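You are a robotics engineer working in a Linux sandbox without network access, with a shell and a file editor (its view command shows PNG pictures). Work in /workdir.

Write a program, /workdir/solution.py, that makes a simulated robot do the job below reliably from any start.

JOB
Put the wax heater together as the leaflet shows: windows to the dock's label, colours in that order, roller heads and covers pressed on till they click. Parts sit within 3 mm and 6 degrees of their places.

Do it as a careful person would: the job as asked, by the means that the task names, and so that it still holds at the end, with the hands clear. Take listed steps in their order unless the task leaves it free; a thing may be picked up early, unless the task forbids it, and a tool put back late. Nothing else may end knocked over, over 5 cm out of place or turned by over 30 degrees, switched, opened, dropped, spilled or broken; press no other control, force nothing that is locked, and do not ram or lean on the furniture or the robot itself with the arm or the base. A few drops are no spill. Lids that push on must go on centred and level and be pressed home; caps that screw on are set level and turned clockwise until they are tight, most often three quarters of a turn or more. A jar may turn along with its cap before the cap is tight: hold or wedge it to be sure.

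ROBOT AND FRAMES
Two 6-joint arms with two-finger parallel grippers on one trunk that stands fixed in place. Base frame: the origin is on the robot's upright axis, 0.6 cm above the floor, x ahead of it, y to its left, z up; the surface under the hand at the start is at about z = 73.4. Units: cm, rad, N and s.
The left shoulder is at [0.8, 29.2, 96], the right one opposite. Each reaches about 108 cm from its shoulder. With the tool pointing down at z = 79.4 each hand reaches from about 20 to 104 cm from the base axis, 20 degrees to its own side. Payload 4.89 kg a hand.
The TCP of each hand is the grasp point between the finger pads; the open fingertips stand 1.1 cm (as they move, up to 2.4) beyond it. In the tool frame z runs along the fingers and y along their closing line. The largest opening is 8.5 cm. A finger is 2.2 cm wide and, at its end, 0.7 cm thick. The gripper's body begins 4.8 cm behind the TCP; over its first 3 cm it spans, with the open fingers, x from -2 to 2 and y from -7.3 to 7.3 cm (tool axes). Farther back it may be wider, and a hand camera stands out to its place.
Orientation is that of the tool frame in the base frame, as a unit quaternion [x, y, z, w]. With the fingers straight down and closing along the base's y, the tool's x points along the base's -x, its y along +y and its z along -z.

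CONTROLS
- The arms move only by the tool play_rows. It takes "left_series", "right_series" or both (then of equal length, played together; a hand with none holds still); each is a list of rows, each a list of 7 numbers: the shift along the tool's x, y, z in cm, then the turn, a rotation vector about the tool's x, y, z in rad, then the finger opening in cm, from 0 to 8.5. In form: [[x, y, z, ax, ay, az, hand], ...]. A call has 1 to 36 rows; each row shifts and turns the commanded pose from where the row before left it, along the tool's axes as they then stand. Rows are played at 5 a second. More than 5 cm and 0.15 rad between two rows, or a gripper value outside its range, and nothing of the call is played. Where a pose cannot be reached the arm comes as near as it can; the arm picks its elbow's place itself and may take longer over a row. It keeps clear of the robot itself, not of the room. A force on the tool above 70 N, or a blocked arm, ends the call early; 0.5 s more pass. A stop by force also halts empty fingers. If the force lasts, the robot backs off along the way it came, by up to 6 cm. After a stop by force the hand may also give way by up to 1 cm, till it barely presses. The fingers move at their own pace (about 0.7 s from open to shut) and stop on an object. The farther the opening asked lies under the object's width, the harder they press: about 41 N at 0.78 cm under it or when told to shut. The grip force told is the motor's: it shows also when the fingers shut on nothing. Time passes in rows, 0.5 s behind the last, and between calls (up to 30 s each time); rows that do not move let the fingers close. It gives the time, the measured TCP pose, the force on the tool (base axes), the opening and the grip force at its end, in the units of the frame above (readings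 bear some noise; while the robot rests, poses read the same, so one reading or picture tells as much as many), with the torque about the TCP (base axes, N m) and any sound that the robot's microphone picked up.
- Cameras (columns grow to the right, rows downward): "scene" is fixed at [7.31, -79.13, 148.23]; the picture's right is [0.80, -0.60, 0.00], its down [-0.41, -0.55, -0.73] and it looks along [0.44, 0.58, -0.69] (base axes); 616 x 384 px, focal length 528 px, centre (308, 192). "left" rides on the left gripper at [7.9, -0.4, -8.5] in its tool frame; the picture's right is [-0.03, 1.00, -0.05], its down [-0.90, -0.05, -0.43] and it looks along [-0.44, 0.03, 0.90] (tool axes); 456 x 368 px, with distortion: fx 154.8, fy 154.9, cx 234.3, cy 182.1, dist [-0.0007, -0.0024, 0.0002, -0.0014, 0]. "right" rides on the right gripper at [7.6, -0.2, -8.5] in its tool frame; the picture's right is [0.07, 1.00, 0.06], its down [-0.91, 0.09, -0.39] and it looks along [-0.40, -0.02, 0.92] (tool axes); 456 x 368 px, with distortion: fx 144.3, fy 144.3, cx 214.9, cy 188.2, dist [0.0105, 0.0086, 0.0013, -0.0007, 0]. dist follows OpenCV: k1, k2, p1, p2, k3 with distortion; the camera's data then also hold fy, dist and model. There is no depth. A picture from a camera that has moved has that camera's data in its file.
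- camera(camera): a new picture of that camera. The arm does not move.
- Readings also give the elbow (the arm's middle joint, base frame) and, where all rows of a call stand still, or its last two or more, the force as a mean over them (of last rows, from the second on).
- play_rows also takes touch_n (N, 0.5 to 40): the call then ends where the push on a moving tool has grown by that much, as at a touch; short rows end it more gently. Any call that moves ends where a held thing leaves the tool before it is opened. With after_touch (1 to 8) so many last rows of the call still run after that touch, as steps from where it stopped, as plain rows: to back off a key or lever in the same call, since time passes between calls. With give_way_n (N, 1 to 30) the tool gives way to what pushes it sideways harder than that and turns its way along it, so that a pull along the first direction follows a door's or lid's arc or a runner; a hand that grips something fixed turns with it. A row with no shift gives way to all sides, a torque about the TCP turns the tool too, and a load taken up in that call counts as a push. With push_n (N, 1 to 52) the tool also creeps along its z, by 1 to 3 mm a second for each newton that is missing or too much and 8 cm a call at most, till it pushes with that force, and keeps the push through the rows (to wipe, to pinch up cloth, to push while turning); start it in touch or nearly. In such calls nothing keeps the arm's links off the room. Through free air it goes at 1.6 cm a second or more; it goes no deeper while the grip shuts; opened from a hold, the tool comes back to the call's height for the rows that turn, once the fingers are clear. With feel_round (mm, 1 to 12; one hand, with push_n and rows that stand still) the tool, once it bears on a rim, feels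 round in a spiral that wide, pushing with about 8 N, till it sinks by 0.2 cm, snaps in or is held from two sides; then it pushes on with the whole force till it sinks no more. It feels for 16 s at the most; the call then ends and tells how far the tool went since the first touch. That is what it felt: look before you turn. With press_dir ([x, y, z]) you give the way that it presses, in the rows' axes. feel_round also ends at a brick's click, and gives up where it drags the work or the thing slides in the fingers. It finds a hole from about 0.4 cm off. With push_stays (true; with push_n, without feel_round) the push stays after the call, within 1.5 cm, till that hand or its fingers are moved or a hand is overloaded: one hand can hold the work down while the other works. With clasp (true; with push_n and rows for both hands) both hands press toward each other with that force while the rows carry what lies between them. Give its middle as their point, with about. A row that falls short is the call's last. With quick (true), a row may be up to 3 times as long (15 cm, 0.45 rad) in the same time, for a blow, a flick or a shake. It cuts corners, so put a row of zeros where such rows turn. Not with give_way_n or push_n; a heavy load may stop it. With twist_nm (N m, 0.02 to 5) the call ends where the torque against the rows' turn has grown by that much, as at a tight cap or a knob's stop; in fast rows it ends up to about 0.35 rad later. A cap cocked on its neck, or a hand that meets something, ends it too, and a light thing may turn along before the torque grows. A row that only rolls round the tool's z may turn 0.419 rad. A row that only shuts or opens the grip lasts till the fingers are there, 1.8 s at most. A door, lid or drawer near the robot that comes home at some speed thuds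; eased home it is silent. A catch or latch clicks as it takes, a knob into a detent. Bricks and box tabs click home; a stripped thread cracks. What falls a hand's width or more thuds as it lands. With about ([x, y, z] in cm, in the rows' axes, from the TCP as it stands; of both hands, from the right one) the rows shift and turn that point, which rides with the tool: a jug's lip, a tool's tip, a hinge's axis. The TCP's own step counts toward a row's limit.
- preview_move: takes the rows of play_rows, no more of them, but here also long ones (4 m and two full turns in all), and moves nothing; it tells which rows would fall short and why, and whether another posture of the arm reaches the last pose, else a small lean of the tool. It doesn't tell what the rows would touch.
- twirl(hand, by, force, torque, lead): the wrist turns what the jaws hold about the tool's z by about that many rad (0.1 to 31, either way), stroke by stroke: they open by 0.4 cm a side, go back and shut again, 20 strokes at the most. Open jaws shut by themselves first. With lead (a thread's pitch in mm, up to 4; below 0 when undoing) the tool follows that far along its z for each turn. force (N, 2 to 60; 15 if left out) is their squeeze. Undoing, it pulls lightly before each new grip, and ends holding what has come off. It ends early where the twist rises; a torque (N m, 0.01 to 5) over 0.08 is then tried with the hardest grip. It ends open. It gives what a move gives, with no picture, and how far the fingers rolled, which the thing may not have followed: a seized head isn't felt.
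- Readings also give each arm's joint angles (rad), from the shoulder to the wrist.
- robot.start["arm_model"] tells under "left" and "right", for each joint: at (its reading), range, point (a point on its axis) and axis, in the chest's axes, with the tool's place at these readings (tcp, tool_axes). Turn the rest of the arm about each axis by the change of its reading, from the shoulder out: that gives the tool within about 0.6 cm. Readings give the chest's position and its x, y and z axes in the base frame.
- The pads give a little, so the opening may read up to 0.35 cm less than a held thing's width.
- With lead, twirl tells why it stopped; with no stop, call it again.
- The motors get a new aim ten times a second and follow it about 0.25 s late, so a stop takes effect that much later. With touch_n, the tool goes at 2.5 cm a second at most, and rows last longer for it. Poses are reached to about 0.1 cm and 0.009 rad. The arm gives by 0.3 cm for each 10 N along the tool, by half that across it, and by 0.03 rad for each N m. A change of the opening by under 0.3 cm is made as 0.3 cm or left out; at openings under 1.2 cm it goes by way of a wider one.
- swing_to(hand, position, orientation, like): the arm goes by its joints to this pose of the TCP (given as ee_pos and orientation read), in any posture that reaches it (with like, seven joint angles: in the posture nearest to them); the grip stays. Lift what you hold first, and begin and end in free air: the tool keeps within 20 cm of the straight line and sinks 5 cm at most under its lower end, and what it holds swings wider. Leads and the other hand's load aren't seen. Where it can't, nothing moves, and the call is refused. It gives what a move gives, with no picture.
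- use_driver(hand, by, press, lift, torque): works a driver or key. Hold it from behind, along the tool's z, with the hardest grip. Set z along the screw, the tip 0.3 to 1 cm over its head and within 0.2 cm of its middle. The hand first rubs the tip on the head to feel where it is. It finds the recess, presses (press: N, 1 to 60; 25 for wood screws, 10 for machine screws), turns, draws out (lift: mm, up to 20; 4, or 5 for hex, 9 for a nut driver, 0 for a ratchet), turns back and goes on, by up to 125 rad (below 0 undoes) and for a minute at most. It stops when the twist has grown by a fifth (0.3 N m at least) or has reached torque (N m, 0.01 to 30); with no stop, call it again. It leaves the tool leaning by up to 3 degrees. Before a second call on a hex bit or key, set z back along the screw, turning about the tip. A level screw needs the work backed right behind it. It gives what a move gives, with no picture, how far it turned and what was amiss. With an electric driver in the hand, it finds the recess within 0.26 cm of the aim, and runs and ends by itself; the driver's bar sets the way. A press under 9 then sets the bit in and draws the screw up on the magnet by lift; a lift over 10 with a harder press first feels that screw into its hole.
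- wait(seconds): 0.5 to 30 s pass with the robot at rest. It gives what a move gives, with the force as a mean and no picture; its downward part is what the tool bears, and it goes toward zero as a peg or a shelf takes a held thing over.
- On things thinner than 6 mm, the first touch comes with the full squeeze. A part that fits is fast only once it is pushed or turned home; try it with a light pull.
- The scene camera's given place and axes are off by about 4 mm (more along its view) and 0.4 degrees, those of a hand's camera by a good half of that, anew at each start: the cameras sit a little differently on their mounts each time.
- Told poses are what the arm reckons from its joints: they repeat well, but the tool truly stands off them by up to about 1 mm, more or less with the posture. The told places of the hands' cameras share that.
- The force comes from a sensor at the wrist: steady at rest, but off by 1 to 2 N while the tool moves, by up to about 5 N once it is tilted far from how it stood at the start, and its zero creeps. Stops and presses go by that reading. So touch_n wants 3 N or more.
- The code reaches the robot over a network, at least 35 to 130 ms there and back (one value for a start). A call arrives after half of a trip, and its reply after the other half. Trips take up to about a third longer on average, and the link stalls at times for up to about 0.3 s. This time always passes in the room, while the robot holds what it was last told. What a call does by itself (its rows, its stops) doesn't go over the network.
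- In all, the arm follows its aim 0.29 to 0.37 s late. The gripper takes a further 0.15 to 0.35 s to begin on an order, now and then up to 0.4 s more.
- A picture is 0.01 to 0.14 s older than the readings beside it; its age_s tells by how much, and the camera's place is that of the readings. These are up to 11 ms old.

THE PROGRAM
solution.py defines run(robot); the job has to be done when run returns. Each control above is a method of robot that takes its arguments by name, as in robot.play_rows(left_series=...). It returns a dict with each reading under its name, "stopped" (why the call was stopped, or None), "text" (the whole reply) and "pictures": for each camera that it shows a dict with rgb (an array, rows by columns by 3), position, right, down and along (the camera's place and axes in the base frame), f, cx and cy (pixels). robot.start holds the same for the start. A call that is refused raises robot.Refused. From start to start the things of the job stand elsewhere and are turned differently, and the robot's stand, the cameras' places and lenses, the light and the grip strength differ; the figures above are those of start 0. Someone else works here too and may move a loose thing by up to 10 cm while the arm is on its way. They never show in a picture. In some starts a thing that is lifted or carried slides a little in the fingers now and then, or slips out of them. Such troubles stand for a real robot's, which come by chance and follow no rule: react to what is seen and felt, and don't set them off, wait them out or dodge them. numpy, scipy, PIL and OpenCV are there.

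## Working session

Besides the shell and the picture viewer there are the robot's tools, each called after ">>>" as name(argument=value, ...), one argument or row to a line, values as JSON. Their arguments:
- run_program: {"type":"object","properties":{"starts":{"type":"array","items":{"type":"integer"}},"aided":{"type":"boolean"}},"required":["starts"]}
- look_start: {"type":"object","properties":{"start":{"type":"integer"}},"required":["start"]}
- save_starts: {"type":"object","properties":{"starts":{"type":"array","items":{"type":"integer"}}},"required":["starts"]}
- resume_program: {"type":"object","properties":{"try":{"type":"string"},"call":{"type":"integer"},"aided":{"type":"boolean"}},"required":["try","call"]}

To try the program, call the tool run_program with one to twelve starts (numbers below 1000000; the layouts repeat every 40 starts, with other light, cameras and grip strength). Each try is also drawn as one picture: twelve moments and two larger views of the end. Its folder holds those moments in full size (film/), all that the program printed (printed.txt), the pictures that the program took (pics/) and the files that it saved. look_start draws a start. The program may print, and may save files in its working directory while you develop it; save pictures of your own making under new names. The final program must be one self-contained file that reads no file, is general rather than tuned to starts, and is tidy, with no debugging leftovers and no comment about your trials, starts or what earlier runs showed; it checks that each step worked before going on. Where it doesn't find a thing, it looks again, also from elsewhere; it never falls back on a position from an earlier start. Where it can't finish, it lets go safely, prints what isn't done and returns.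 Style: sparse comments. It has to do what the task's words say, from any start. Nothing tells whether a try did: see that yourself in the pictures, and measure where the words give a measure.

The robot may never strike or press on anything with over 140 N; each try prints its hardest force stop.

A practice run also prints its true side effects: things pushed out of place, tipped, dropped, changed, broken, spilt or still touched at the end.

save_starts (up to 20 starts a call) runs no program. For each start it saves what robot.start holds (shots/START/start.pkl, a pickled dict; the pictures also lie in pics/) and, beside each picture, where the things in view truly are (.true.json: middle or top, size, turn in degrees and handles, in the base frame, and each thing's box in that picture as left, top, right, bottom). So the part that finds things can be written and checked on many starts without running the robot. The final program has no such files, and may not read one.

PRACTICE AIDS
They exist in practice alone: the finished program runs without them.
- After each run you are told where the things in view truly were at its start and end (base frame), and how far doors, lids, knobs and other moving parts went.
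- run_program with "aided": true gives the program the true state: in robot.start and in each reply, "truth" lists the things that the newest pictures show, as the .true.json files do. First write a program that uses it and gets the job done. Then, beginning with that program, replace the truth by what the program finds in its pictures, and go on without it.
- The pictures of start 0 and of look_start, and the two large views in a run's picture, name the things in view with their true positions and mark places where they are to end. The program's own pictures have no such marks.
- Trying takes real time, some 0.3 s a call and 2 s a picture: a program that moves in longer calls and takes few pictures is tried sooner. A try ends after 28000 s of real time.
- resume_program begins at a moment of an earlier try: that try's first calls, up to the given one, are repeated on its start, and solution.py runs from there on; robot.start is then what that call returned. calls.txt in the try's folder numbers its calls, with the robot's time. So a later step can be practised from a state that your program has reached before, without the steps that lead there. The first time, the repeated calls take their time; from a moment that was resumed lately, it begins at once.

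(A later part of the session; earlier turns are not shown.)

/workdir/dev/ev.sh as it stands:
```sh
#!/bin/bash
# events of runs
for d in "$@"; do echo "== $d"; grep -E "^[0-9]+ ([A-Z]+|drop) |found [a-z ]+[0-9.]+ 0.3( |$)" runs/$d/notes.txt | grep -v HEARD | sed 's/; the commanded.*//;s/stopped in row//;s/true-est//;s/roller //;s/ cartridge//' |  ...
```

```bash
cd /workdir && cat src/f_arms.py src/g_plan.py
```

```text
# ---------------------------------------------------------------- arms

TRUNK = np.array([span((-20, 17), (-58, 58), (60, 81))]
                 + [box((17, 17, 26), (6, y, 92)) for y in (-42, 42)])
OPEN = 8.5


class Arm:
    """Where one arm's links are for a pose, or an array of poses, of its tool."""

    def __init__(self, hand, eye):
        self.hand, self.eye = hand, eye
        self.sign = 1 if hand == 'left' else -1
        self.base, self.offset = np.array([6, 42 * self.sign, 96.0]), -13.4 * self.sign
        self.park = shift(42, 58 * self.sign, 112) @ spin(Z, 23 * self.sign) @ spin(Y, 180)
        self.grippers, self.robot = {}, TRUNK

    def mind(self, other):
        """Keep clear of the other arm where it is parked."""
        self.robot = np.array([*TRUNK, *grown([*other.park @ other.gripper(OPEN), *other.links(other.park)[0]], 1)])

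    def gripper(self, opening):
        if opening not in self.grippers:
            camera = box((8.6, 5.6, 7.4), self.eye + (-0.8, 0, -2.1))
            self.grippers[opening] = np.array([*gripper_boxes(opening), camera])
        return self.grippers[opening]

    def wrist(self, origin, z):
        """The wrist's centre, the normal of the arm's plane and the middle wrist axis."""
        centre = origin - 24.2 * z
        dx, dy, _ = (centre - self.base).T
        pan = np.arctan2(dy, dx) - np.arcsin(self.offset / np.maximum(np.hypot(dx, dy), 13.4))
        normal = np.array([-np.sin(pan), np.cos(pan), 0 * pan]).T
        return centre, normal, cross(z, normal)

    def stance(self, tool):
        """Place, lean and wrist roll: six numbers that the arm can change evenly."""
        x, y, z = (tool[..., :3, k] for k in range(3))
        zero = -self.wrist(place(tool), z)[2]
        roll = np.arctan2(-dot(zero, y), dot(zero, x))
        return np.concatenate([place(tool), z[..., :2] / np.sinc(tilt(tool) / np.pi)[..., None], roll[..., None]], -1)

    def tool(self, stance):
        origin, lean, roll = np.split(stance, [3, 5], -1)
        angle = norm(lean, axis=-1, keepdims=True)
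        z = np.concatenate([lean * np.sinc(angle / np.pi), -np.cos(angle)], -1)
        zero = -unit(self.wrist(origin, z)[2])
        x = zero * np.cos(roll) + cross(z, zero) * np.sin(roll)
        return frames(x, cross(z, x), z, origin)

    def links(self, tool):
        """Boxes of the wrist housings, forearm and upper arm, and the distance from shoulder to wrist.

        That distance is infinite where the arm can't take the pose.
        """
        centre, normal, axis = self.wrist(place(tool), tool[..., :3, 2])
        bend, axis = norm(axis, axis=-1), unit(axis)
        knee, aside = centre - 10 * axis, self.offset * normal
        out = knee - aside - self.base
        stretch = norm(out, axis=-1)
        along = (stretch ** 2 + 42.5 ** 2 - 39.2 ** 2)[..., None] / (2 * stretch[..., None])
        elbow = self.base + along * unit(out) + np.sqrt(abs(42.5 ** 2 - along ** 2)) * cross(unit(out), normal)
        boxes = rod(np.array([centre, knee, knee - aside, elbow + aside]),
                    np.array([knee, knee - aside, elbow, self.base + aside]), np.array([normal, axis, normal, normal]),
                    np.reshape([4.3, 5, 5, 6], (4,) + (1,) * centre.ndim))
        fine = ((bend > 0.4) & (dot(axis, tool[..., :3, 0]) < 0.98) & (stretch < 79.7)
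                & (dot(out, cross(normal, Z)) > 14) & (norm((centre - self.base)[..., :2], axis=-1) > 24))
        return np.moveaxis(boxes, 0, -3), np.where(fine, stretch, np.inf)

    def stretch(self, tool):
        return self.links(tool)[1]

    def hand_boxes(self, tool, opening, load):
        own = self.gripper(opening)
        return tool[..., None, :, :] @ [own[0] if load is None else load, *own]

    def clearance(self, tool, opening, obstacles, load=None):
        """The least room around fingers, arm and load; coarse parts count as nearer."""
        links, stretch = self.links(tool)
        hand = self.hand_boxes(tool, opening, load)
        moving = np.concatenate([hand, links[..., :3, :, :]], -3)
        margins = np.repeat([0, 0.4, 1], [7, hand.shape[-3] - 7, 3])
        room = (gaps(moving, obstacles).min(-1) - margins).min(-1)
        itself = np.minimum(gaps(hand[..., -7:, :, :], links[..., 2:, :, :]).min((-1, -2)),
                            gaps(moving, self.robot).min((-1, -2)))
        return np.where(np.isfinite(stretch) & (itself > 1), room, -np.inf)

    def length(self, start, goal):
        return duration(self.stance(goal) - self.stance(start))


def duration(change):
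    """About how many rows a change of stance takes at full speed."""
    return np.maximum(norm(change[..., :3], axis=-1) / 4.5, norm(change[..., 3:], axis=-1) / 0.14)


def stopovers(first, last, count=260):
    """Stances strewn around and above the straight way between two stances, many of them more upright."""
    rng = np.random.default_rng(0)
    stances = first + rng.choice([0, 0, 0.25, 0.5, 0.75, 1, 1], (count, 3)).repeat([3, 2, 1], 1) * (last - first)
    stances[:, :2] += rng.normal(size=(count, 2)) * rng.choice([0, 5, 10, 16], (count, 1))
    stances[:, 2] = min(first[2], last[2]) + 2 + rng.random(count) ** 1.7 * (abs(last[2] - first[2]) + 22)
    stances[::3, 3:5] = rng.normal(0, 0.15, stances[::3, 3:5].shape)
    return stances


def passing(nodes, stance):
    """How closely, from 0 to 1, the leg between each two nodes passes a stance."""
    points = (nodes - stance) / (6, 6, 3, 0.3, 0.3, 0.8)
    inner = points @ points.T
    own = np.diag(inner)[:, None]
    length = own + own.T - 2 * inner + 1e-9
    share = np.clip((own - inner) / length, 0, 1)
    return np.exp(2 * share * (own - inner) - own - share ** 2 * length)


def route(arm, start, goal, opening, obstacles, risk, load=None):
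    """Waypoints of a cheap free way that leaves and enters tight places vertically, or None.

    `risk` prices each row by where the lowest point of hand and load is.
    """
    def column(tool):
        tools = slid(tool, Z, np.arange(0, 31, 1.25))
        room = arm.clearance(tools, opening, obstacles, load)
        free = np.logical_and.accumulate(room[1:] > min(room[0] - 0.3, 0.2))
        return arm.stance(tools[:1 + free.sum()])

    def room_at(stances):
        return arm.clearance(arm.tool(stances), opening, obstacles, load)

    def tightness(room):
        return np.where(room > 0.8, 15 * np.maximum(2 - room, 0), np.inf)

    # The measured start may lie just outside the arm's limits.
    nudges = np.random.default_rng(0).normal(size=(60, 6)) * np.linspace(0, (1, 1, 0.3, 0.04, 0.04, 0.04), 60)
    starts = arm.stance(start) + nudges
    rising, sinking = column(arm.tool(starts[np.isfinite(room_at(starts)).argmax()])), column(goal)
    first, last, ends = 0, len(rising), len(rising) + len(sinking)
    nodes = np.vstack([rising, sinking, stopovers(rising[0], sinking[0])])
    tight = tightness(room_at(nodes))
    usable = np.isfinite(tight) | (np.arange(len(nodes)) < ends)
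    nodes, tight = nodes[usable], tight[usable]
    hands = arm.hand_boxes(arm.tool(nodes), opening, load)
    spots = np.c_[hands[:, 0, :2, 3], (hands[..., 2, 3] - abs(hands[..., 2, :3]).sum(2)).min(1)]
    price = 1 + sum(weight * risk(share * spots + (1 - share) * spots[:, None])
                    for share, weight in ((0, 0.15), (0.33, 0.35), (0.67, 0.35), (1, 0.15)))
    plain = (duration(nodes - nodes[:, None]) + 2) * price
    cost = plain + np.maximum(tight, tight[:, None])
    checked = np.zeros(cost.shape, bool)
    checked[first, :last] = checked[last:ends, last] = True
    cost[checked] = plain[checked]
    for _ in range(250):
        total, before = dijkstra(cost, indices=first, return_predecessors=True)
        if np.isinf(total[last]):
            break
        path = [last]
        while path[0] != first:
            path.insert(0, before[path[0]])
        open_legs = [leg for leg in zip(path, path[1:]) if not checked[leg]]
        if not open_legs:
            return list(arm.tool(nodes[path[1:]]))
        for a, b in open_legs:
            stances = np.linspace(nodes[a], nodes[b], int(2 * duration(nodes[b] - nodes[a])) + 3)
            tolls = tightness(room_at(stances))
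            cost[a, b], checked[a, b] = plain[a, b] + tolls.max(), True
            if tolls.max() > max(tight[a], tight[b]) + 3:
                cost += 0.15 * total[last] * ~checked * passing(nodes, stances[tolls == tolls.max()].mean(0))
    return None


class Trouble(Exception):
    """A step did not work out."""


class Lost(Trouble):
    """Things may no longer be where they were seen."""


class Rig:
    """The robot's controls, in poses."""

    def __init__(self, robot):
        self.robot, self.state, self.clicked = robot, robot.start, False
        self.arms, self.cameras, self.asked = [], {}, dict.fromkeys(HANDS, OPEN)
        for hand in HANDS:
            picture = self.robot.camera(camera=hand)['pictures'][hand]
            self.cameras[hand] = Camera(picture)
            self.arms.append(Arm(hand, apply(inv(self.tool(hand)), np.array(picture['position']))))
        for arm, other in itertools.permutations(self.arms):
            arm.mind(other)

    def tool(self, hand):
        axes = Rotation.from_quat(self.state[hand + '_orientation']).as_matrix()
        return pose_of(axes, self.state[hand + '_ee_pos'])

    def opening(self, hand):
        return float(np.clip(self.state[hand + '_opening'], 0, OPEN))

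    def force(self, hand):
        return np.array(self.state[hand + '_ft_force'])

    def look(self, hand):
        picture = self.robot.camera(camera=hand)['pictures'][hand]
        return View(self.cameras[hand], picture, self.tool(hand), self.opening(hand))

    def play(self, hand, steps, **options):
        """Play rows of shifts and turns; gives why they stopped, or None."""
        rows = [[*map(float, step), float(self.asked[hand])] for step in steps]
        for first in range(0, len(rows), 36):
            try:
                self.state = self.robot.play_rows(**{hand + '_series': rows[first:first + 36]}, **options)
            except self.robot.Refused as refusal:
                raise Trouble(refusal) from None
            self.clicked |= bool(re.search('heard.*(snap|click)', self.state['text']))
            if self.state['stopped']:
                break
        return self.state['stopped']

    def grip(self, hand, opening):
        self.asked[hand] = opening
        self.play(hand, np.zeros((1, 6)))
        return self.opening(hand)

    def legs(self, arm, waypoints):
        """Rows for each leg of a way, easing in and out."""
        start = self.tool(arm.hand)
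        for goal in waypoints:
            if arm.length(start, goal) < 0.005:
                continue
            first, last = arm.stance(start), arm.stance(goal)
            for count in itertools.count(int(duration(last - first)) + 3):
                pace = np.minimum(np.minimum(np.arange(count), np.arange(count)[::-1]) + 0.7, 2.5)
                poses = arm.tool(first + np.outer(np.r_[0, pace].cumsum() / pace.sum(), last - first))
                steps = np.array([np.r_[place(step), turn_vector(step)] for step in inv(poses[:-1]) @ poses[1:]])
                if norm(steps[:, :3], axis=1).max() < 4.9 and norm(steps[:, 3:], axis=1).max() < 0.148:
                    break
                if count > 150:
                    raise Trouble('the wrist would have to flip over')
            yield list(steps)
            start = goal

    def follow(self, arm, waypoints):
        """Move through free air, and check that the tool arrived."""
        steps = sum(self.legs(arm, waypoints), [])
        for _ in range(3):
            stopped = self.play(arm.hand, steps + [np.zeros(6)])
            if stopped or norm(self.force(arm.hand)) > 15:
                raise Lost(stopped or 'the tool met something')
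            left = arm.length(self.tool(arm.hand), waypoints[-1])
            if left < 0.2 and norm(place(self.tool(arm.hand)) - place(waypoints[-1])) < 0.25:
                return
            if left > 2:
                break
            steps = sum(self.legs(arm, waypoints[-1:]), [])
        raise Trouble('the arm fell short')

    def give_way(self, arm):
        """Yield to whatever pushes on the tool."""
        for _ in range(8):
            if norm(self.force(arm.hand)) > 9:
                self.play(arm.hand, [np.r_[0.4 * unit(self.force(arm.hand)) @ self.tool(arm.hand)[:3, :3], 0, 0, 0]])

    def probe(self, hand, goal, force, step=0.4):
        """Move straight and slowly until the goal or a touch; tells whether it touched."""
        move = inv(self.tool(hand)) @ goal
        count = min(int(max(norm(place(move)) / step, norm(turn_vector(move)) / 0.03)) + 1, 36)
        stopped = self.play(hand, [np.r_[place(move), turn_vector(move)] / count] * count, touch_n=force)
        if stopped and 'left the tool' in stopped:
            raise Lost(stopped)
        return bool(stopped)

    def press(self, hand, force, floor):
        """Push straight down for as long as the tool keeps sinking toward the height `floor`."""
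        while True:
            before = self.tool(hand)
            self.play(hand, np.zeros((5, 6)), push_n=force, press_dir=[float(v) for v in -before[2, :3]])
            if not floor + 0.2 < self.tool(hand)[2, 3] < before[2, 3] - 0.4:
                return


# ---------------------------------------------------------------- planning

WHOLE_TABLE = ((-51, 58), (-27, 16))
SHOWN = 0.3


class Grasp:
    """The tool's pose in a part's frame: closing along one of its axes, leaning about that axis."""

    def __init__(self, kind, axis, degrees, flip, height, depth):
        closing = np.eye(3)[axis]
        z = spin(closing, degrees)[:3, :3] @ -(Y if axis == 2 else Z)
        self.axis, self.width = axis, float(kind.size[axis])
        tip = height * Z + depth * z
        axes = np.column_stack([cross(flip * closing, z), flip * closing, z])
        self.pose = pose_of(axes, tip - fingertip(self.width) * z)
        pad = tip + grid((-1, 1.1), (-3.65, 0), 0, 0.2)[..., [0, 2, 1]].reshape(-1, 3) @ axes.T
        touching = pad[(abs(pad - place(kind.body)) < np.diag(kind.body)[:3] - 0.1).all(1)]
        self.area = 0.04 * len(touching)
        self.centre = touching.sum(0) / max(len(touching), 1)
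        self.cost = 3 / min(self.area + 0.01, 4.5) + 0.6 * norm(self.centre[:2]) + (0.3, 0, 1.5)[axis]


@functools.cache
def grasps(kind):
    heights = {HEAD: (-0.2, 0.05), COVER: (0, 0.8, 1.5), HEATER: (-3.6, 0, 3.7)}.get(kind, (-4, 0, 3.8, 4.05))
    options = itertools.product(range(3), np.arange(0, 360, 7.5), (-1, 1), heights, (1.1, 0.7, 0.3, -0.1, -0.5))
    found = (Grasp(kind, *option) for option in options if kind.size[option[0]] < 7)
    bodies = [gripper_boxes(min(width, OPEN))[6:] for width in kind.size]
    return [grasp for grasp in found if grasp.area > 1.8 and gaps(grasp.pose @ bodies[grasp.axis], kind.box).min() > 0.3]


class Part:
    def __init__(self, kind, pose):
        self.kind, self.pose, self.slot, self.moves = kind, pose, None, 0

    @property
    def box(self):
        return self.pose @ (self.kind.box if self.slot is None else self.kind.body)


class Transfer:
    """How one arm takes a part from its pose to a goal, with the openings before and after."""

    def __init__(self, cost, arm, grasp, goal, before, after):
        self.cost, self.arm, self.grasp, self.goal = cost, arm, grasp, goal
        self.before, self.after = before, after


def way_out(tool):
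    """The steepest way up along which the pads slide past a part."""
    return unit(Z - tool[2, 1] * tool[:3, 1])


def approach(arm, tool, width, obstacles, slacks, rise, least=0.25):
    """Cost and opening for coming down to a grasp, or None. Table and board come first in `obstacles`."""
    if arm.clearance(tool, width, obstacles) < least + 0.03:
        return None
    path = slid(tool, way_out(tool), (0, rise, 1.5, 3.5, 6, 9, 13))
    stretch = arm.stretch(path)
    if np.isinf(stretch[1]):
        return None
    room, opening = -1, None
    for slack in slacks:
        if slack / 2 > room and arm.clearance(tool, width + slack, obstacles[:2]) > least + 0.03:
            around = arm.clearance(path[np.isfinite(stretch)], width + slack, obstacles[2:]).min()
            room, opening = max((room, opening), (min(around, slack / 2), width + slack))
    return (0.4 / max(room, 0.1) + 0.1 * max(stretch[:2].max() - 74, 0), opening) if room >= least else None


def transfers(arms, kind, pose, goals, obstacles, rise, limit=np.inf, enough=0.0, least=0.25, puts=None):
    """Yields ways to bring a part to one of the goals, cheapest first to within `enough`."""
    options = grasps(kind)
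    ups = np.array([pose, *goals])[:, 2, :3].T
    down = -np.array([grasp.pose[:3, 2] for grasp in options]) @ ups
    fine = (down > [0.42] + [0.2] * len(goals)) & (np.array([grasp.centre for grasp in options]) @ ups > -0.3)
    lean = np.arccos(np.clip(down, 0, 1))
    costs = (np.array([grasp.cost + 3 * pose[2, grasp.axis] ** 2 for grasp in options])[:, None]
             + lean[:, :1] ** 2 + lean[:, 1:] ** 3)
    pairs = np.argwhere(fine[:, :1] & fine[:, 1:] & (costs < limit))
    ready, picks, puts = [], {}, {} if puts is None else puts
    for i, j in pairs[np.argsort(costs[tuple(pairs.T)], kind='stable')]:
        grasp, goal = options[i], goals[j]
        while ready and ready[0].cost < costs[i, j] + 1.5 + enough:
            yield ready.pop(0)
        for arm in arms:
            if (arm, i) not in picks and puts.get((arm, i, j), True):
                picks[arm, i] = approach(arm, pose @ grasp.pose, grasp.width, obstacles, (2.0, 1.4, 0.9), 7, least)
            if picks.get((arm, i)) and (arm, i, j) not in puts:
                puts[arm, i, j] = approach(arm, goal @ grasp.pose, grasp.width, obstacles, (1.4, 0.7), rise)
            pick, put = picks.get((arm, i)), puts.get((arm, i, j))
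            if pick and put:
                turning = norm((arm.stance(pose @ grasp.pose) - arm.stance(goal @ grasp.pose))[3:])
                ready.append(Transfer(costs[i, j] + pick[0] + put[0] + 0.08 * turning, arm, grasp, goal, pick[1], put[1]))
                ready.sort(key=lambda transfer: transfer.cost)
    yield from ready


class Bench:
    """What is known of the things on the table."""

    def __init__(self, arms, dock, leaflet):
        self.arms, self.dock, self.parts, self.phantoms = arms, dock, [], []
        towel, other_job = span((-53, -22), (16, 40), (TABLE, 7)), span((64, 120), (-25, 60), (TABLE, 27))
        self.fixed = [*dock @ FIXTURES, leaflet, dock @ towel, dock @ other_job]

    def loose(self, kind=None):
        return [part for part in self.parts if part.slot is None and kind in (None, part.kind)]

    def others(self, part=None):
        return [other.box for other in self.parts if other is not part]

    def obstacles(self, part=None):
        return np.array([*self.fixed, *self.others(part)])

    def glow(self, kind, views, part=None):
        lookalikes = self.fixed[-3:] if kind in CARTRIDGES else self.obstacles(part)[2 if kind is COVER else 3:]
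        return Glow(kind, views, lookalikes)

    def admit(self, fits, count, least):
        """Take the best of these fits for parts, as long as they leave each other room."""
        def merit(fit):
            doubts = sum(kind is fit.kind and norm(spot - place(fit.pose)) < 2 for kind, spot in self.phantoms)
            return fit.share - 0.1 * doubts

        found = []
        for fit in sorted(fits, key=lambda fit: -fit.evidence):
            twins = (other.kind is fit.kind and norm(place(other.pose - fit.pose)) < 2 for other in self.parts + found)
            others = self.others() + [other.pose @ other.kind.box for other in found]
            if merit(fit) > least and not any(twins) and footing(fit.kind, fit.pose, self.dock, others) > -0.5:
                found.append(fit)
        for fit in sorted(found, key=merit, reverse=True)[:count]:
            self.parts.append(Part(fit.kind, fit.pose))
            note('found', fit.kind.name, round(fit.share, 2), least, pose=fit.pose)  # DEV

    def locate(self, tasks, views):
        """Find the parts for these tasks: first those that are plain to see, then tumbled ones."""
        self.parts = [part for part in self.parts if part.slot is not None]
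        counts = collections.Counter(kind for kind, _ in tasks)
        for kind, count in counts.items():
            self.admit(resting(kind, self.dock, views, self.others(), WHOLE_TABLE, count), count, kind.sure)
        for kind, count in (counts - collections.Counter(part.kind for part in self.loose())).items():
            glow, others = self.glow(kind, views), self.others()
            fits = list(resting(kind, self.dock, views, others, WHOLE_TABLE, count))
            for spot in glow.spots(self.dock, WHOLE_TABLE, 2 + count):
                fits += tumbled(glow, spot, self.dock, others)
            for slot, height in itertools.product(range(3), np.arange(0, kind.depth, 0.8)):
                pose = shift(z=height) @ self.seats(kind, slot)[0]
                if kind.step == tasks[0][0].step and nearest_views(views, pose):
                    fits.append(Fit(kind, pose, self.dock, nearest_views(views, pose), others))
            self.admit(fits, count, SHOWN)

    def seats(self, kind, slot):
        seat = self.dock @ shift(SLOTS[slot], 0, kind.home)
        return [seat] if kind is HEATER else [seat, seat @ spin(Z, 180)]

    def sits_in(self, part, slot):
        """The seat in whose mouth the part already stands the right way round, or None."""
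        for seat in self.seats(part.kind, slot):
            off = inv(seat) @ part.pose
            if norm(off[:2, 3]) < 0.5 and abs(off[2, 3]) < part.kind.depth + 0.1 and norm(turn_vector(off)) < 0.12:
                return seat
        return None

    def to_seat(self, part, slot, pose=None, **options):
        return transfers(self.arms, part.kind, part.pose if pose is None else pose, self.seats(part.kind, slot),
                         self.obstacles(part), part.kind.depth + 2, **options)

    def free_spots(self, part):
        """Level places with the most room around them, as x and y in the dock's frame."""
        spots = np.array(list(itertools.product([-42, -38, *range(-24, 19, 3), 38, 42, 46], range(-14, 7, 2))), float)
        room = gaps([box((1, 1, 20), (x, y, 9)) for x, y in spots], inv(self.dock) @ self.obstacles(part)[2:]).min(1)
        cost = (0.04 * norm((spots - (0, -12)) * (1, 2), axis=1) - 0.5 * np.minimum(room, 9)
                + 0.03 * norm(spots - place(inv(self.dock) @ part.pose)[:2], axis=1))
        chosen = []
        for k in np.argsort(cost):
            if room[k] > 4.5 and all(norm(spots[k] - other) > 9 for other in chosen):
                chosen.append(spots[k])
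        return chosen[:6]

    def free_poses(self, part):
        """Yields groups of resting poses in the open, the handiest first."""
        standing, lying, on_edge = [np.eye(4)], [spin(X, 90), spin(X, -90)], [spin(Y, 90), spin(Y, -90)]
        rests = (standing, lying, on_edge) if part.kind.size[2] > 7 else (lying, standing, on_edge)
        spots, things = self.free_spots(part), self.obstacles(part)[2:]
        for group, some in itertools.product(rests, (spots[:2], spots[2:])):
            poses = [self.dock @ shift(x, y, ground(x, y) + abs(rest[2, :3]) @ part.kind.size / 2) @ spin(Z, degrees) @ rest
                     for (x, y), rest, degrees in itertools.product(some, group, (0, 45, -45, 90, -90, 135, -135, 180))]
            yield [pose for pose in poses if gaps(pose @ part.kind.box, things).min() > 1.5
                   and norm(place(pose) - place(part.pose)) + 5 * norm(turn_vector(inv(pose) @ part.pose)) > 5]

    def to_free_spot(self, part, slot, least):
        """Yields ways to set a part down, if possible where it can well be taken to its seat."""
        groups, puts = list(self.free_poses(part)), {}
        for limit, goals in itertools.product((3.8, 6, None), groups):
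            if limit:
                goals = [goal for goal in goals if any(self.to_seat(part, slot, goal, limit=limit, enough=9, puts=puts))]
            yield from itertools.islice(transfers(self.arms, part.kind, part.pose, goals, self.obstacles(part), 6,
                                                  enough=0.5, least=least), 10)

    def can_take(self, part, least=0.25):
        return any(approach(arm, part.pose @ grasp.pose, grasp.width, self.obstacles(part), (0.9,), 7, least)
                   for grasp in grasps(part.kind) for arm in self.arms
                   if tilt(part.pose @ grasp.pose) < 1.13 and part.pose[2, :3] @ grasp.centre > -0.3)

    def gets_shut_in(self, part):
        """Whether the stacks on the dock will leave too little room to take this part."""
        if gaps(part.box, self.dock @ DOCK_BODY).min() > 8:
            return False
        stacks = [self.dock @ span((x - 2.8, x + 2.8), (-1.7, 1.7), (0, part.kind.mouth + 0.6)) for x in SLOTS]
        staying = [other.box for other in self.loose() if other is not part and other.kind.step >= part.kind.step]
        ways = (approach(arm, part.pose @ grasp.pose, grasp.width, np.array([*self.fixed, *stacks, *staying]), (1.4,), 7)
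                for grasp in grasps(part.kind) for arm in self.arms
                if grasp.axis < 2 and grasp.area > 2.5 and tilt(part.pose @ grasp.pose) < 0.8)
        return not any(way and way[0] < 0.9 for way in ways)
```

```bash
cd /workdir && cat src/e_search.py
```

```text
# ---------------------------------------------------------------- searching

def rectangles(image, size, step, count, band, ring=0.75):
    """The best places for a bright rectangle: (score, row, column, degrees) of each."""
    half = np.ceil((norm(size) / 2 + 2 * ring) / step) * step
    cells = grid((-half, half + step / 2), (-half, half + step / 2), 0, step)
    angles = np.arange(0, 90 if size[0] == size[1] else 180, 5 if max(size) > 8 else 10)
    scores = []
    for angle in angles:
        beyond = (abs(apply(spin(Z, -angle), cells)[..., :2]) - np.array(size) / 2).max(2)
        inside = np.clip(0.5 - beyond / step, 0, 1)
        around = np.clip(0.5 - (beyond - ring) / step, 0, 1) - inside
        inside -= np.clip(0.5 - (beyond + band) / step, 0, 1)
        scores.append(cv2.filter2D(image, -1, inside / inside.sum() - around / around.sum()))
    best = np.max(scores, 0)
    peaks = np.argwhere((best == cv2.dilate(best, np.ones((9, 9)))) & (best > 0.04))
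    return sorted(((best[r, c], r, c, angles[np.argmax([s[r, c] for s in scores])]) for r, c in peaks),
                  reverse=True)[:count]


def spot_dock(views):
    """Rough pose of the dock, label toward the robot, or None."""
    found = []
    for top in np.arange(76.5, 81.6, 1.0):
        plane = grid((20, 110), (-45, 45), top, 0.5)
        layers = np.array([view.values(view.map(purple), plane) for view in views])
        image = np.nansum(layers, 0) / (np.isfinite(layers).sum(0) + 0.2)
        found += [(score, angle, *plane[r, c])
                  for score, r, c, angle in rectangles(image, (23.6, 7.6), 0.5, 1, 5.0, 2.5)]
    if not found or max(found)[0] < 0.35:
        return None
    _, angle, x, y, top = max(found)
    return shift(x, y, top - 3.6) @ spin(Z, angle - 180)


def learn_colours(dock, views):
    """Note how each camera renders the board and the mat."""
    board = apply(dock, grid((-28, 28), (-20, 10), 0, 1.0))
    mat = apply(dock, np.vstack([grid(xs, (-20, 15), TABLE, 1.0) for xs in ((-48, -33), (33, 48))]))
    for camera in {view.camera for view in views}:
        own = [view for view in views if view.camera is camera]
        camera.board, camera.mat = (
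            np.ma.median(np.ma.masked_invalid(np.vstack([view.values(view.rgb, points[norm(points - view.eye, axis=2) < 50])
                                                         for view in own])), 0).filled(np.median(own[0].raw))
            for points in (board, mat))


FLAT = np.diag([1, 1, 0, 0, 0, 0.3])[[0, 1, 5]]
FREE = np.diag([1, 1, 0.3, 0.05, 0.05, 0.3])
RESTS = (np.eye(4), spin(X, 90), spin(Y, 90))


def nearest_views(views, pose, count=8):
    seeing = [view for view in views if view.sees(place(pose)[None])[0]]
    return sorted(seeing, key=lambda view: norm(view.eye - place(pose)))[:count]


def boxes_near(boxes, pose, radius):
    return [solid for solid in boxes if norm(place(solid) - place(pose)) < radius + norm(solid[:3, :3])]


def focus(glow, dock, views, plane):
    """The views laid over each other on a level plane, where only things at its height are sharp."""
    feature, low, high = glow
    points = apply(dock.astype(np.float32), plane)
    total, weights = 0, 0.05
    for view in views:
        layer = np.clip((view.values(view.map(feature), points) - low) / (high - low), 0, 1)
        weight = np.minimum(30 / norm(points - view.eye, axis=2), 1) ** 4 * np.isfinite(layer)
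        total, weights = total + weight * np.nan_to_num(layer), weights + weight
    return total / weights


def leaflet_box(dock, views):
    """The space that the leaflet takes up behind the board, found by its white foot."""
    plane = grid((-40, 50), (12, 36), TABLE + 0.3, 0.5)
    feet = [(r, c, (angle + 90) % 180 - 90) for score, r, c, angle
            in rectangles(focus((white, 1.2, 2.0), dock, views, plane), (42, 3), 0.5, 3, 1.5, 1.5)
            if score > 0.15 and abs(angle - 90) > 60]
    foot, width = shift(5, 15), 70
    if feet:
        r, c, angle = feet[0]
        foot, width = shift(*plane[r, c, :2]) @ spin(Z, angle), 48
    return dock @ foot @ pose_of([[width / 2, 0, 0], [0, 10, 6], [0, 0, 14.5]], (0, 13, 13.3))


def guesses(kind, dock, views, boxes, area, count):
    """Resting poses at which the top face looks like this kind from all sides."""
    found = []
    for rest, level in itertools.product(RESTS, (0, TABLE)):
        size = (abs(rest[:3, :3]) @ kind.size).round(2)
        plane = grid(*area, level + size[2] - 0.05, 0.25)
        image = focus(kind.glow, dock, views, plane)
        for score, r, c, angle in rectangles(image, size[:2], 0.25, 4 * count, 0.4 if kind is HEATER else 1.0):
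            x, y, _ = plane[r, c]
            off_board = max(abs(x) - 30, abs(y + 4.5) - 16.5)
            pose = dock @ shift(x, y, level + size[2] / 2) @ spin(Z, angle) @ rest
            if (off_board > 0 if level else off_board < 3) and gaps(pose @ kind.box, boxes).min() > -0.8:
                found.append((score, pose))
    return sorted(found, key=lambda guess: -guess[0])[:count]


def over_board(points):
    return (abs(points[..., 0]) < 30) & (abs(points[..., 1] + 4.5) < 16.5)


def ground(x, y):
    return 0.0 if over_board(np.array([x, y])) else TABLE


def footing(kind, pose, dock, others):
    """Gap to the nearest thing. The dock and its stacks are hollow, so a part may reach into them."""
    props = np.array([*dock @ FIXTURES, *others])
    x, y, z = place(inv(dock) @ props).T
    gap = gaps(pose @ kind.box, props)[0]
    return np.where((abs(x) < 9) & (abs(y) < 0.3) & (z > 1), np.maximum(gap, 0), gap).min()


class Fit:
    """A part fitted to the pictures: resting flat, or leaning where there is something to lean on."""
    REACHES = (0.7, 0.5, 0.3, 0.2)

    def __init__(self, kind, pose, dock, views, others):
        self.kind, self.views = kind, views
        self.boxes = boxes_near([*dock @ SCREENS, *others], pose, 15)
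        props = [*dock @ FIXTURES, *others]
        axis = abs(pose[2, :3]).argmax()
        flat = nudged(pose, np.r_[0, 0, 0, turn_between(pose[:3, axis] * np.sign(pose[2, axis]), Z)])
        flat[2, 3] = dock[2, 3] + ground(*place(inv(dock) @ flat)[:2]) + kind.size[axis] / 2
        self.pose = refine(kind.shape, flat, views, self.boxes, FLAT, self.REACHES)
        self.share, self.evidence = support(kind.shape, self.pose, views, self.boxes)
        room = np.sort(gaps(self.pose @ kind.box, props)[0])
        levels = {ground(x, y) for x, y, _ in apply(inv(dock) @ self.pose @ kind.box, CUBE)}
        if abs(pose - flat)[2].max() > 0.05 or (self.share > 0.15 and (room[1] < 0.5 or len(levels) > 1)):
            leaning = refine(kind.shape, pose, views, self.boxes, FREE, (0.7, 0.5, *self.REACHES[1:]))
            share, evidence = support(kind.shape, leaning, views, self.boxes)
            rests = -0.5 < footing(kind, leaning, dock, others) < 0.3
            if rests and evidence > self.evidence * (0.9 if room[0] < -0.25 else 1.2):
                self.pose, self.share, self.evidence = leaning, share, evidence


def resting(kind, dock, views, others, area, count):
    """Fits for up to `count` parts of a kind that rest on a face in an area of the dock's frame."""
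    for _, pose in guesses(kind, dock, views, [*dock @ FIXTURES[2:], *others], area, 4 + 3 * count):
        near = nearest_views(views, pose)
        for flip in kind.flips if near else ():
            yield Fit(kind, pose @ flip, dock, near, others)


def panes(pose, view, dock, boxes):
    """Patches of a cover's picture, each seen through one pair of faces against board or mat.

    Gives near face, far face, whether on the mat, size, brightness and blueness of each.
    """
    eye, half = apply(inv(pose), view.eye), COVER.size / 2
    side = unit(cross(eye, X + 0.3 * Y))
    points = grid((-4.4, 4.4), (-4.4, 4.4), 0, 0.16) @ np.array([side, cross(unit(eye), side), unit(eye)])
    ray = points - eye
    enter, leave = (-np.sign(ray) * half - eye) / ray, (np.sign(ray) * half - eye) / ray
    near = ((np.arange(3) + 3 * (ray < 0)) * (enter == enter.max(2, keepdims=True))).max(2)
    far = ((np.arange(3) + 3 * (ray > 0)) * (leave == leave.min(2, keepdims=True))).max(2)
    start, ray = apply(inv(dock), view.eye), ray @ (inv(dock) @ pose)[:3, :3].T
    high, low = (start - ray * (start[2] - level) / ray[..., 2:] for level in (0, TABLE))
    on_mat = ~over_board(high) & ~over_board(low) & (abs(low[..., 0]) < 50) & (low[..., 1] > -23.5)
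    plain = (enter.max(2) < leave.min(2)) & (over_board(high) | on_mat) & view.sees(apply(dock, high + 0.1 * Z), boxes)
    labels = np.where(plain, 1 + near + 6 * far + 36 * on_mat, 0).astype(np.uint8)
    labels[cv2.erode(labels, None) != cv2.dilate(labels, None)] = 0
    _, g, b = np.moveaxis(np.log(sample(view.rgb, view.project(apply(pose, points))) / view.camera.board), 2, 0)
    patches = (labels == label for label in np.unique(labels) if label)
    return np.reshape([(near[at][0], far[at][0], on_mat[at][0], at.sum(), np.percentile(g[at], 30), np.median((b - g)[at]))
                       for at in patches if at.sum() > 8], (-1, 6))


def open_ends(pose, view, dock, boxes):
    """How well a picture fits a cover in this pose and in its next three quarter turns about y."""
    patches = panes(pose, view, dock, boxes)
    near, far, on_mat = patches[:, :3].T.astype(int)
    weight = np.sqrt(np.minimum(patches[:, 3] / 60, 1))
    related = ((near == near[:, None]) | (far == far[:, None])) & (on_mat == on_mat[:, None])
    facing_up, scores = np.r_[-pose[2, :3], pose[2, :3]], []
    for open_face in (2, 0, 5, 3):
        colour = np.where(on_mat[:, None], (view.camera.mat / view.camera.board)[1:], 1)
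        for face, light, gloss in ((far, -facing_up[far], (0.29, 0.26)), (near, facing_up[near], (0.45, 0.47))):
            walled = colour * (0.51, 0.576) + (0.3, 0.275) + np.outer(np.maximum(light, 0), gloss)
            colour = np.where((face == open_face)[:, None], colour, walled)
        misfit = (patches[:, 4:] - np.log(colour) @ [[1, -1], [0, 1]]) / (0.2, 0.03)
        agreement = (1 / (1 + (misfit[:, None] - misfit) ** 2)).sum(2)
        scores.append((related * np.minimum(weight, weight[:, None]) * agreement).sum() / 2)
    return scores


def examine(kind, pose, dock, views, others):
    """Fit a part and tell which way round it is; gives the fit and how clear that is (1 is enough)."""
    fit = Fit(kind, pose, dock, views, others)
    if kind is COVER:
        scores = np.sum([open_ends(fit.pose, view, dock, [*fit.boxes, *dock @ STOPS]) for view in views], 0)
        fit.pose = fit.pose @ spin(Y, 90 * scores.argmax())
        return fit, np.diff(np.sort(scores))[-1]
    fits = sorted([fit] + [Fit(kind, fit.pose @ flip, dock, views, others) for flip in kind.flips[1:]],
                  key=lambda option: -option.evidence)
    return fits[0], 10 * (1 - fits[1].evidence / max(fits[0].evidence, 1))


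def fit_in_hand(kind, view, hold):
    """Where a part sits in the tool's frame, at or near `hold`, and what share of its edges show."""
    view.clear[:] = 1
    freedom = np.diag([0.3, 0.05, 0.3, 0, 0.02, 0])[[0, 1, 2, 4]] @ np.kron(np.eye(2), view.tool[:3, :3].T)
    fits = []
    for slide, angle in [(0, 0), *itertools.product((0.4, 0.8, 1.2), np.arange(0.3, 6.2, 0.63))]:
        start = view.tool @ shift(slide * np.sin(angle), 0, slide * np.cos(angle)) @ hold
        pose = refine(kind.outline, start, [view], (), freedom, (0.3, 0.2, 0.15))
        share, _ = support(kind.outline, pose, [view], ())
        fits.append((share - 0.05 * (slide + (slide > 0)), share, inv(view.tool) @ pose))
    _, share, hold = max(fits, key=lambda fit: fit[0])
    return hold, share


# ---------------------------------------------------------------- parts that have tumbled

FACE_NORMALS = np.repeat(np.vstack([np.eye(3), -np.eye(3)]), 16, 0)
FACE_POINTS = np.array([sign * np.roll((1, u, v), axis) for sign in (1, -1) for axis in range(3)
                        for u, v in itertools.product((-0.85, -0.3, 0.3, 0.85), repeat=2)])


class Glow:
    """Where the pictures look like a kind of part, leaving out the things that are known to."""

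    def __init__(self, kind, views, lookalikes):
        feature, low, high = kind.glow
        self.kind, self.images = kind, {}
        for view in views:
            free = view.clear & view.camera.clear_of(inv(view.pose) @ grown(lookalikes, 0.2), view.clear.shape)
            self.images[view] = np.where(free, np.clip((view.map(feature) - low) / (high - low), 0, 1), np.nan)

    def at(self, points):
        total, weights = 0, 0.5
        for view, image in self.images.items():
            values = sample(image, view.project(points))
            weight = np.minimum(30 / norm(points - view.eye, axis=-1), 1) ** 4 * np.isfinite(values)
            total, weights = total + weight * np.sqrt(np.nan_to_num(values)), weights + weight
        return total / weights

    def spots(self, dock, area, count):
        """Points that look so from all sides."""
        points = apply(dock, np.array([grid(*area, z, 0.7) for z in np.arange(0.5, 20)])).astype(np.float32)
        volume = np.array([cv2.GaussianBlur(self.at(level), (0, 0), 1.2) for level in points])
        for _ in range(count):
            peak = points[np.unravel_index(volume.argmax(), volume.shape)]
            volume[norm((points - peak)[..., :2], axis=-1) < 5] = 0
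            yield peak

    def cover(self, poses, views):
        """How much of the glow each pose accounts for, less the dark that it would light up."""
        points = (poses @ self.kind.box)[:, :3, :3] @ FACE_POINTS.T + poses[:, :3, 3:]
        points, normals = points.transpose(0, 2, 1), FACE_NORMALS @ poses[:, :3, :3].transpose(0, 2, 1)
        side, area = self.kind.shape.side, abs(FACE_NORMALS) @ (1 / self.kind.size)
        tone, total = side + (1 - side) * np.maximum(normals[..., 2], 0), 0
        for view in views:
            gain = np.nan_to_num(tone * (sample(self.images[view], view.project(points)) - 0.3 * tone))
            total = total + gain * np.maximum(dot(normals, unit(view.eye - place(poses))[:, None]), 0)
        return 10 * total @ area / area.sum() / len(views)


def jittered(poses, rng, move, twist):
    turned = Rotation.from_rotvec(rng.normal(0, twist, (len(poses), 3))).as_matrix() @ poses[:, :3, :3]
    return frames(*turned.transpose(2, 0, 1), place(poses) + rng.normal(0, move, (len(poses), 3)))


def tumbled(glow, spot, dock, others):
    """Fits for a part that lies near a spot at any angle."""
    kind, rng = glow.kind, np.random.default_rng(0)
    views = nearest_views(glow.images, shift(*spot))
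    props = boxes_near([*dock @ FIXTURES, *others], shift(*spot), 11)
    if len(views) < 2 or not props:
        return []

    def merit(poses, strictness):
        gap = gaps(poses @ kind.box, props).min(1)
        return glow.cover(poses, views[:6]) - strictness * np.maximum(abs(gap) - 0.2, 0)

    poses = jittered(np.tile(shift(*spot - Z), (1500, 1, 1)), rng, 0.6 + kind.size.max() / 10, 3)
    poses = poses[np.argsort(-merit(poses, 0.02))[:30]]
    for scale in 0.8 ** np.arange(10):
        brood = np.vstack([poses, jittered(np.tile(poses, (15, 1, 1)), rng, 0.6 * scale, 0.25 * scale)])
        merits = merit(brood, 0.03 / scale).reshape(16, -1)
        poses = brood.reshape(16, -1, 4, 4)[merits.argmax(0), np.arange(len(poses))]
    distinct = []
    for pose in poses[np.argsort(-merits.max(0))]:
        corners = apply(pose @ kind.box, CUBE)[:, None]
        if all(norm(corners - apply(other @ kind.box, CUBE), axis=2).min(1).max() > 0.6 for other in distinct):
            distinct.append(pose)
    return [Fit(kind, pose @ flip, dock, views, others) for pose in distinct[:8] for flip in kind.flips]
```

```bash
cd /workdir && dev/ev.sh 017_start1 017_start9 017_start12
```

```text
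== 017_start1
58 MOVE head early
110 drop heater 24 36
110 TROUBLE test drop
175 drop heater 3 25
175 TROUBLE test drop
315 PRESSED yellow -0.37 False
317 TROUBLE the yellow is not home
366 PECK yellow 8.62
367 TROUBLE the tool met something
373 SLID yellow |  [-0.08  0.15  0.04] yaw -0.4 tilt 1/1
437 PRESSED yellow -3.19 False
439 TROUBLE the yellow is not home
525 PRESSED green -3.43 False
527 TROUBLE the green is not home
555 found yellow 0.37 0.3 |  [ 0.01 -0.24  0.99] yaw -0.7 tilt 90/108
555 found green 0.46 0.3 |  [0.01 0.13 0.15] yaw -1.7 tilt 67/66
555 found cover 0.34 0.3 |  [-33.24  -3.39   0.13] yaw -38.0 tilt 90/90
563 MOVE green 0.25
591 drop green 6 26
591 TROUBLE test drop
619 found green 0.58 0.3 |  [ 0.36  0.41 -0.62] yaw -1.4 tilt 82/101
642 found green 0.57 0.3 |  [ 0.29  0.39 -0.58] yaw -1.1 tilt 82/102
642 found cover 0.36 0.3 |  [-32.98  -4.17   0.13] yaw -76.5 tilt 90/90
678 PRESSED green -3.47 False
680 TROUBLE the green is not home
708 found yellow 0.45 0.3 |  [ 0.02 -0.34  0.96] yaw -1.4 tilt 90/109
744 MOVE green 0.25
750 drop green 14 36
750 TROUBLE test drop
811 MOVE green 0.25
817 drop green 8 28
817 TROUBLE test drop
== 017_start9
56 MOVE head early
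134 drop heater 22 30
134 TROUBLE test drop
169 MOVE heater 0.25
177 drop heater 15 36
177 TROUBLE test drop
212 MOVE heater 0.25
241 PECK heater inf
292 drop yellow 1 24
292 TROUBLE test drop
333 drop green 6 19
333 TROUBLE test drop
401 MOVE cover 0.25
428 MOVE cover 0.25
457 MOVE cover 0.25
464 drop cover 9 26
464 TROUBLE test drop
467 TROUBLE the tool met something
472 TROUBLE the tool met something
477 TROUBLE the tool met something
481 TROUBLE the tool met something
487 TROUBLE the tool met something
493 SLID cover |  [ 0.24  0.03 -0.23] yaw 0.8 tilt 90/88
539 MOVE cover 0.25
545 drop cover 6 12
545 TROUBLE test drop
598 MOVE cover 0.25
627 MOVE cover 0.25
634 drop cover 14 23
634 TROUBLE  21 (right hand): the held thing left the tool
== 017_start12
47 found cover 0.38 0.3 |  [0.01 0.01 0.22] yaw -0.7 tilt 99/79
74 drop heater 5 20
74 TROUBLE test drop
266 drop head 9 36
266 TROUBLE test drop
293 found cover 0.39 0.3 |  [-17.71  -3.39  -1.25] yaw -78.3 tilt 90/92
334 TROUBLE the rows must be a list of 1 to 36 entries
336 drop head 3 36
336 TROUBLE test drop
371 MOVE head 0.25
399 drop head 5 36
399 TROUBLE test drop
434 MOVE head 0.25
460 drop head 24 36
460 TROUBLE test drop
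505 SLID head |  [-0.79 -0.12  0.25] yaw 0.3 tilt 1/4
512 PECK head 0.13
519 PECK head -4.07
525 PECK head -9.66
526 TROUBLE the tool met something
534 SLID head |  [0.02 0.08 1.43] yaw 0.4 tilt 23/90
563 found cover 0.39 0.3 |  [ 0.02 -0.04  0.23] yaw 87.3 tilt 99/102
577 drop head 3 26
577 TROUBLE test drop
605 found cover 0.4 0.3 |  [ 0.15 -0.04  0.29] yaw -0.5 tilt 99/100
621 drop head 4 26
621 TROUBLE test drop
648 found cover 0.39 0.3 |  [0.08 0.06 0.26] yaw -0.5 tilt 99/100
662 drop head 12 34
662 TROUBLE test drop
```

```bash
cd /workdir && grep -n "" runs/017_start1/notes.txt | sed -n '1,400p' | awk -F: '{ $1=""; print }' | awk '$1>=195 && $1<=440' | cut -c1-170
```

```text
 203 survey 11 12
 203 found heater 0.81 0.55 | true-est [-0.01  0.05  0.03] yaw 0.2 tilt 0/0
 203 found heater 0.81 0.55 | true-est [0.03 0.02 0.03] yaw 0.5 tilt 0/0
 203 found pink cartridge 0.56 0.4 | true-est [ 0.06 -0.01  0.03] yaw -1.5 tilt 0/0
 203 found yellow cartridge 0.62 0.4 | true-est [-0.02  0.02  0.03] yaw 0.2 tilt 0/0
 203 found green cartridge 0.42 0.4 | true-est [-0.1   0.17  0.03] yaw -1.3 tilt 0/0
 203 found roller head 0.7 0.45 | true-est [ 0.    0.08 -0.02] yaw 0.8 tilt 90/90
 203 found roller head 0.63 0.45 | true-est [-0.05  0.07 -0.02] yaw 0.8 tilt 90/90
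 203 found roller head 0.61 0.45 | true-est [-0.06 -0.07 -0.02] yaw 0.2 tilt 90/90
 203 found cover 0.6 0.4 | true-est [0.04 0.02 0.03] yaw 0.1 tilt 90/90
 203 found cover 0.59 0.4 | true-est [-0.03  0.04  0.03] yaw 0.2 tilt 90/90
 203 found cover 0.52 0.4 | true-est [-0.09 -0.05  0.03] yaw -89.9 tilt 90/90
 203 state 11
 213 inspect heater 4 0.83 2.18 | true-est [0.05 0.01 0.03] yaw 0.3 tilt 0/0
 215 hover heater 0.76 left y 0 0 5.7 | true-est [0.05 0.01 0.03] yaw 0.3 tilt 0/0
 218 gripped heater 3.4 0.75 0.3 | true-est [-0.01  0.06  0.03] yaw 0.2 tilt 0/0
 220 carried heater 3.4 0.78 0.0 | true-est [-0.06  0.    0.04] yaw -0.2 tilt 1/0
 221   over [-0.04  0.09  4.22] [-0.7, 0.0, -1.4] False 
 222   mouth [-0.03  0.08  1.65] [-0.3, 0.5, -0.8] False 
 223   lower [-0.    0.03  0.03] [-0.3, -0.9, -1.1] False 
 224   light [-0.    0.05 -0.06] [-5.3, 2.4, 18.9] False 
 225   press [-0.01  0.05 -0.06] [-6.0, 2.3, 22.7] False 
 229 released heater | true-est [ 0.05  0.04 -0.02] yaw -0.1 tilt 0/0
 229 state 10
 237 inspect heater 4 0.85 2.12 | true-est [0.02 0.02 0.03] yaw 0.3 tilt 0/0
 239 hover heater 0.81 left y 8 7 5.9 | true-est [0.02 0.02 0.03] yaw 0.3 tilt 0/0
 242 gripped heater 3.4 0.81 0.1 | true-est [-0.03 -0.05  0.03] yaw 0.0 tilt 0/0
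 244 carried heater 3.4 0.74 0.5 | true-est [-0.04 -0.04  0.01] yaw 0.0 tilt 0/0
 245   over [-0.07 -0.04  4.43] [0.0, -0.1, -0.9] False 
 246   mouth [0.06 0.01 1.98] [0.1, 0.2, -1.2] False stopped in row 18
 247   lower [0.08 0.02 0.03] [0.3, 0.5, -1.7] False 
 248   light [ 0.07  0.03 -0.05] [-2.7, 2.2, 18.0] False 
 249   press [ 0.07  0.04 -0.06] [-5.5, 3.4, 24.0] False 
 253 released heater | true-est [ 0.03 -0.11 -0.02] yaw -0.1 tilt 0/0
 255 window 0.8 17.7 0.76 13.2
 255 window 0.79 19.6 0.77 13.9
 255 window 0.84 22.5 0.81 15.8
 255 state 9
 265 inspect pink cartridge 4 0.62 6.77 | true-est [ 0.02 -0.01  0.03] yaw -0.1 tilt 0/0
 267 hover pink cartridge 0.58 right x 8 8 3.5 | true-est [ 0.02 -0.01  0.03] yaw -0.1 tilt 0/0
 270 gripped pink cartridge 4.67 0.72 0.5 | true-est [0.02 0.01 0.03] yaw -0.1 tilt 0/0
 272 carried pink cartridge 4.67 0.72 0.6 | true-est [ 0.07 -0.06  0.03] yaw -0.1 tilt 0/0
 273   over [ 0.02 -0.   10.19] [-0.3, 0.5, -1.4] False 
 274   mouth [ 0.01 -0.07  7.72] [-0.5, 0.2, -1.5] False 
 275   lower [ 0.02 -0.01  1.01] [-0.7, 0.6, 13.4] False 
 277   light [ 0.03 -0.03 -0.04] [-0.7, 0.6, 17.8] False 
 278   press [ 0.06  0.08 -0.1 ] [0.0, -1.4, 39.9] False 
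 282 released pink cartridge | true-est [ 0.14  0.01 -0.02] yaw -0.1 tilt 0/0
 282 state 8
 290 inspect yellow cartridge 4 0.66 8.71 | true-est [-0.06 -0.    0.03] yaw -0.3 tilt 0/0
 292 hover yellow cartridge 0.51 right x 15 15 2.9 | true-est [-0.06 -0.    0.03] yaw -0.3 tilt 0/0
 295 gripped yellow cartridge 4.67 0.76 2.2 | true-est [-0.07  0.01  0.03] yaw -0.2 tilt 0/0
 297 carried yellow cartridge 4.67 0.74 0.9 | true-est [-0.44 -0.23  0.18] yaw -0.2 tilt 1/0
 298   over [-0.03 -0.05 10.28] [-0.1, 0.4, -1.6] False 
 299   mouth [-0.    0.02  8.  ] [0.4, 1.1, 0.5] False stopped in row 18
 300   light [-0.01 -0.03  7.99] [-0.2, 0.2, 18.2] False 
 304   press [-0.    0.02 -0.36] [-2.0, -0.6, 20.2] False 
 308 released yellow cartridge | true-est [-2.15 -1.26  3.88] yaw -0.1 tilt 81/0
 315 PRESSED yellow cartridge -0.37 False
 317 TROUBLE the yellow cartridge is not home
 342 survey 8 11
 342 found yellow cartridge 0.69 0.4 | true-est [-0.01 -0.01 -0.02] yaw 45.9 tilt 90/90
 342 found green cartridge 0.47 0.4 | true-est [ 0.14 -0.13  0.21] yaw -3.7 tilt 0/179
 342 found roller head 0.7 0.45 | true-est [-0.05 -0.07 -0.02] yaw 0.5 tilt 90/90
 342 found roller head 0.69 0.45 | true-est [ 0.02  0.12 -0.02] yaw 0.8 tilt 90/90
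 342 found roller head 0.67 0.45 | true-est [-0.07  0.06 -0.02] yaw 1.1 tilt 90/90
 342 found cover 0.6 0.4 | true-est [0.04 0.01 0.03] yaw 0.2 tilt 90/90
 342 found cover 0.53 0.4 | true-est [0.07 0.08 0.03] yaw -88.9 tilt 90/90
 342 found cover 0.48 0.4 | true-est [0.14 0.11 0.03] yaw -89.3 tilt 90/90
 342 state 8
 352 inspect yellow cartridge 4 0.65 4.23 | true-est [ 0.03 -0.02 -0.02] yaw 46.0 tilt 90/90
 355 hover yellow cartridge 0.7 left y 60 30 3.3 | true-est [ 0.03 -0.02 -0.02] yaw 46.0 tilt 90/90
 358 gripped yellow cartridge 2.28 0.83 0.1 | true-est [-0.01 -0.03 -0.02] yaw 69.3 tilt 90/90
 361 carried yellow cartridge 2.28 0.76 0.6 | true-est [ 0.    0.05 -0.05] yaw -0.2 tilt 1/0
 362   over [ 0.02 -0.04 10.18] [0.8, 0.3, -1.1] False 
 363   mouth [-0.01  0.04  8.68] [0.3, 0.0, 0.8] False stopped in row 14
 364   light [0.02 0.02 8.62] [-0.4, -0.6, 17.6] False 
 365   press [-0.06  0.03  8.33] [-2.1, -0.7, 38.6] False 
 366   press [-0.07  0.03  8.2 ] [-2.1, -2.1, 49.1] False 
 366 PECK yellow cartridge 8.62
 367 TROUBLE the tool met something
 373 carried yellow cartridge 2.28 0.75 3.6 | true-est [-0.08  0.16  1.08] yaw -0.4 tilt 1/0
 373 SLID yellow cartridge | true-est [-0.08  0.15  0.04] yaw -0.4 tilt 1/1
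 377 released yellow cartridge | true-est [-0.16  0.16  0.03] yaw -0.1 tilt 0/0
 402 survey 8 12
 402 found yellow cartridge 0.63 0.4 | true-est [-0.03 -0.04  0.03] yaw -0.1 tilt 0/0
 402 found green cartridge 0.44 0.4 | true-est [ 0.14 -0.07  0.28] yaw -1.1 tilt 0/178
 402 found roller head 0.68 0.45 | true-est [-0.02 -0.09 -0.02] yaw -0.3 tilt 90/90
 402 found roller head 0.64 0.45 | true-est [-0.03  0.08 -0.02] yaw -0.1 tilt 90/90
 402 found roller head 0.6 0.45 | true-est [ 0.04  0.09 -0.02] yaw 0.2 tilt 90/90
 402 found cover 0.62 0.4 | true-est [0.05 0.06 0.03] yaw 0.2 tilt 90/90
 402 found cover 0.5 0.4 | true-est [0.07 0.04 0.03] yaw -89.9 tilt 90/90
 402 found cover 0.49 0.4 | true-est [0.09 0.03 0.03] yaw -89.9 tilt 90/90
 402 state 8
 412 inspect yellow cartridge 4 0.59 7.86 | true-est [-0.03 -0.05  0.03] yaw -0.6 tilt 0/0
 414 hover yellow cartridge 0.63 left y 0 0 4.0 | true-est [-0.03 -0.05  0.03] yaw -0.6 tilt 0/0
 417 gripped yellow cartridge 2.28 0.79 0.5 | true-est [ 0.01 -0.09  0.03] yaw 0.3 tilt 0/0
 419 carried yellow cartridge 2.28 0.73 0.4 | true-est [-0.01  0.01  0.07] yaw 0.3 tilt 1/0
 420   over [ 0.02  0.02 10.15] [-0.6, 0.1, -1.4] False 
 421   mouth [-0.05 -0.04  8.66] [-0.9, -0.1, 0.5] False stopped in row 14
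 422   light [ 0.04 -0.04  8.61] [-2.2, 0.5, 17.5] False 
 426   press [0.05 0.09 6.14] [-0.7, -0.3, 40.2] False 
 427   press [0.07 0.07 6.  ] [-2.5, 0.8, 48.5] False 
 431 released yellow cartridge | true-est [-0.35 -0.36  8.58] yaw -0.1 tilt 5/0
 437 PRESSED yellow cartridge -3.19 False
 439 TROUBLE the yellow cartridge is not home
```

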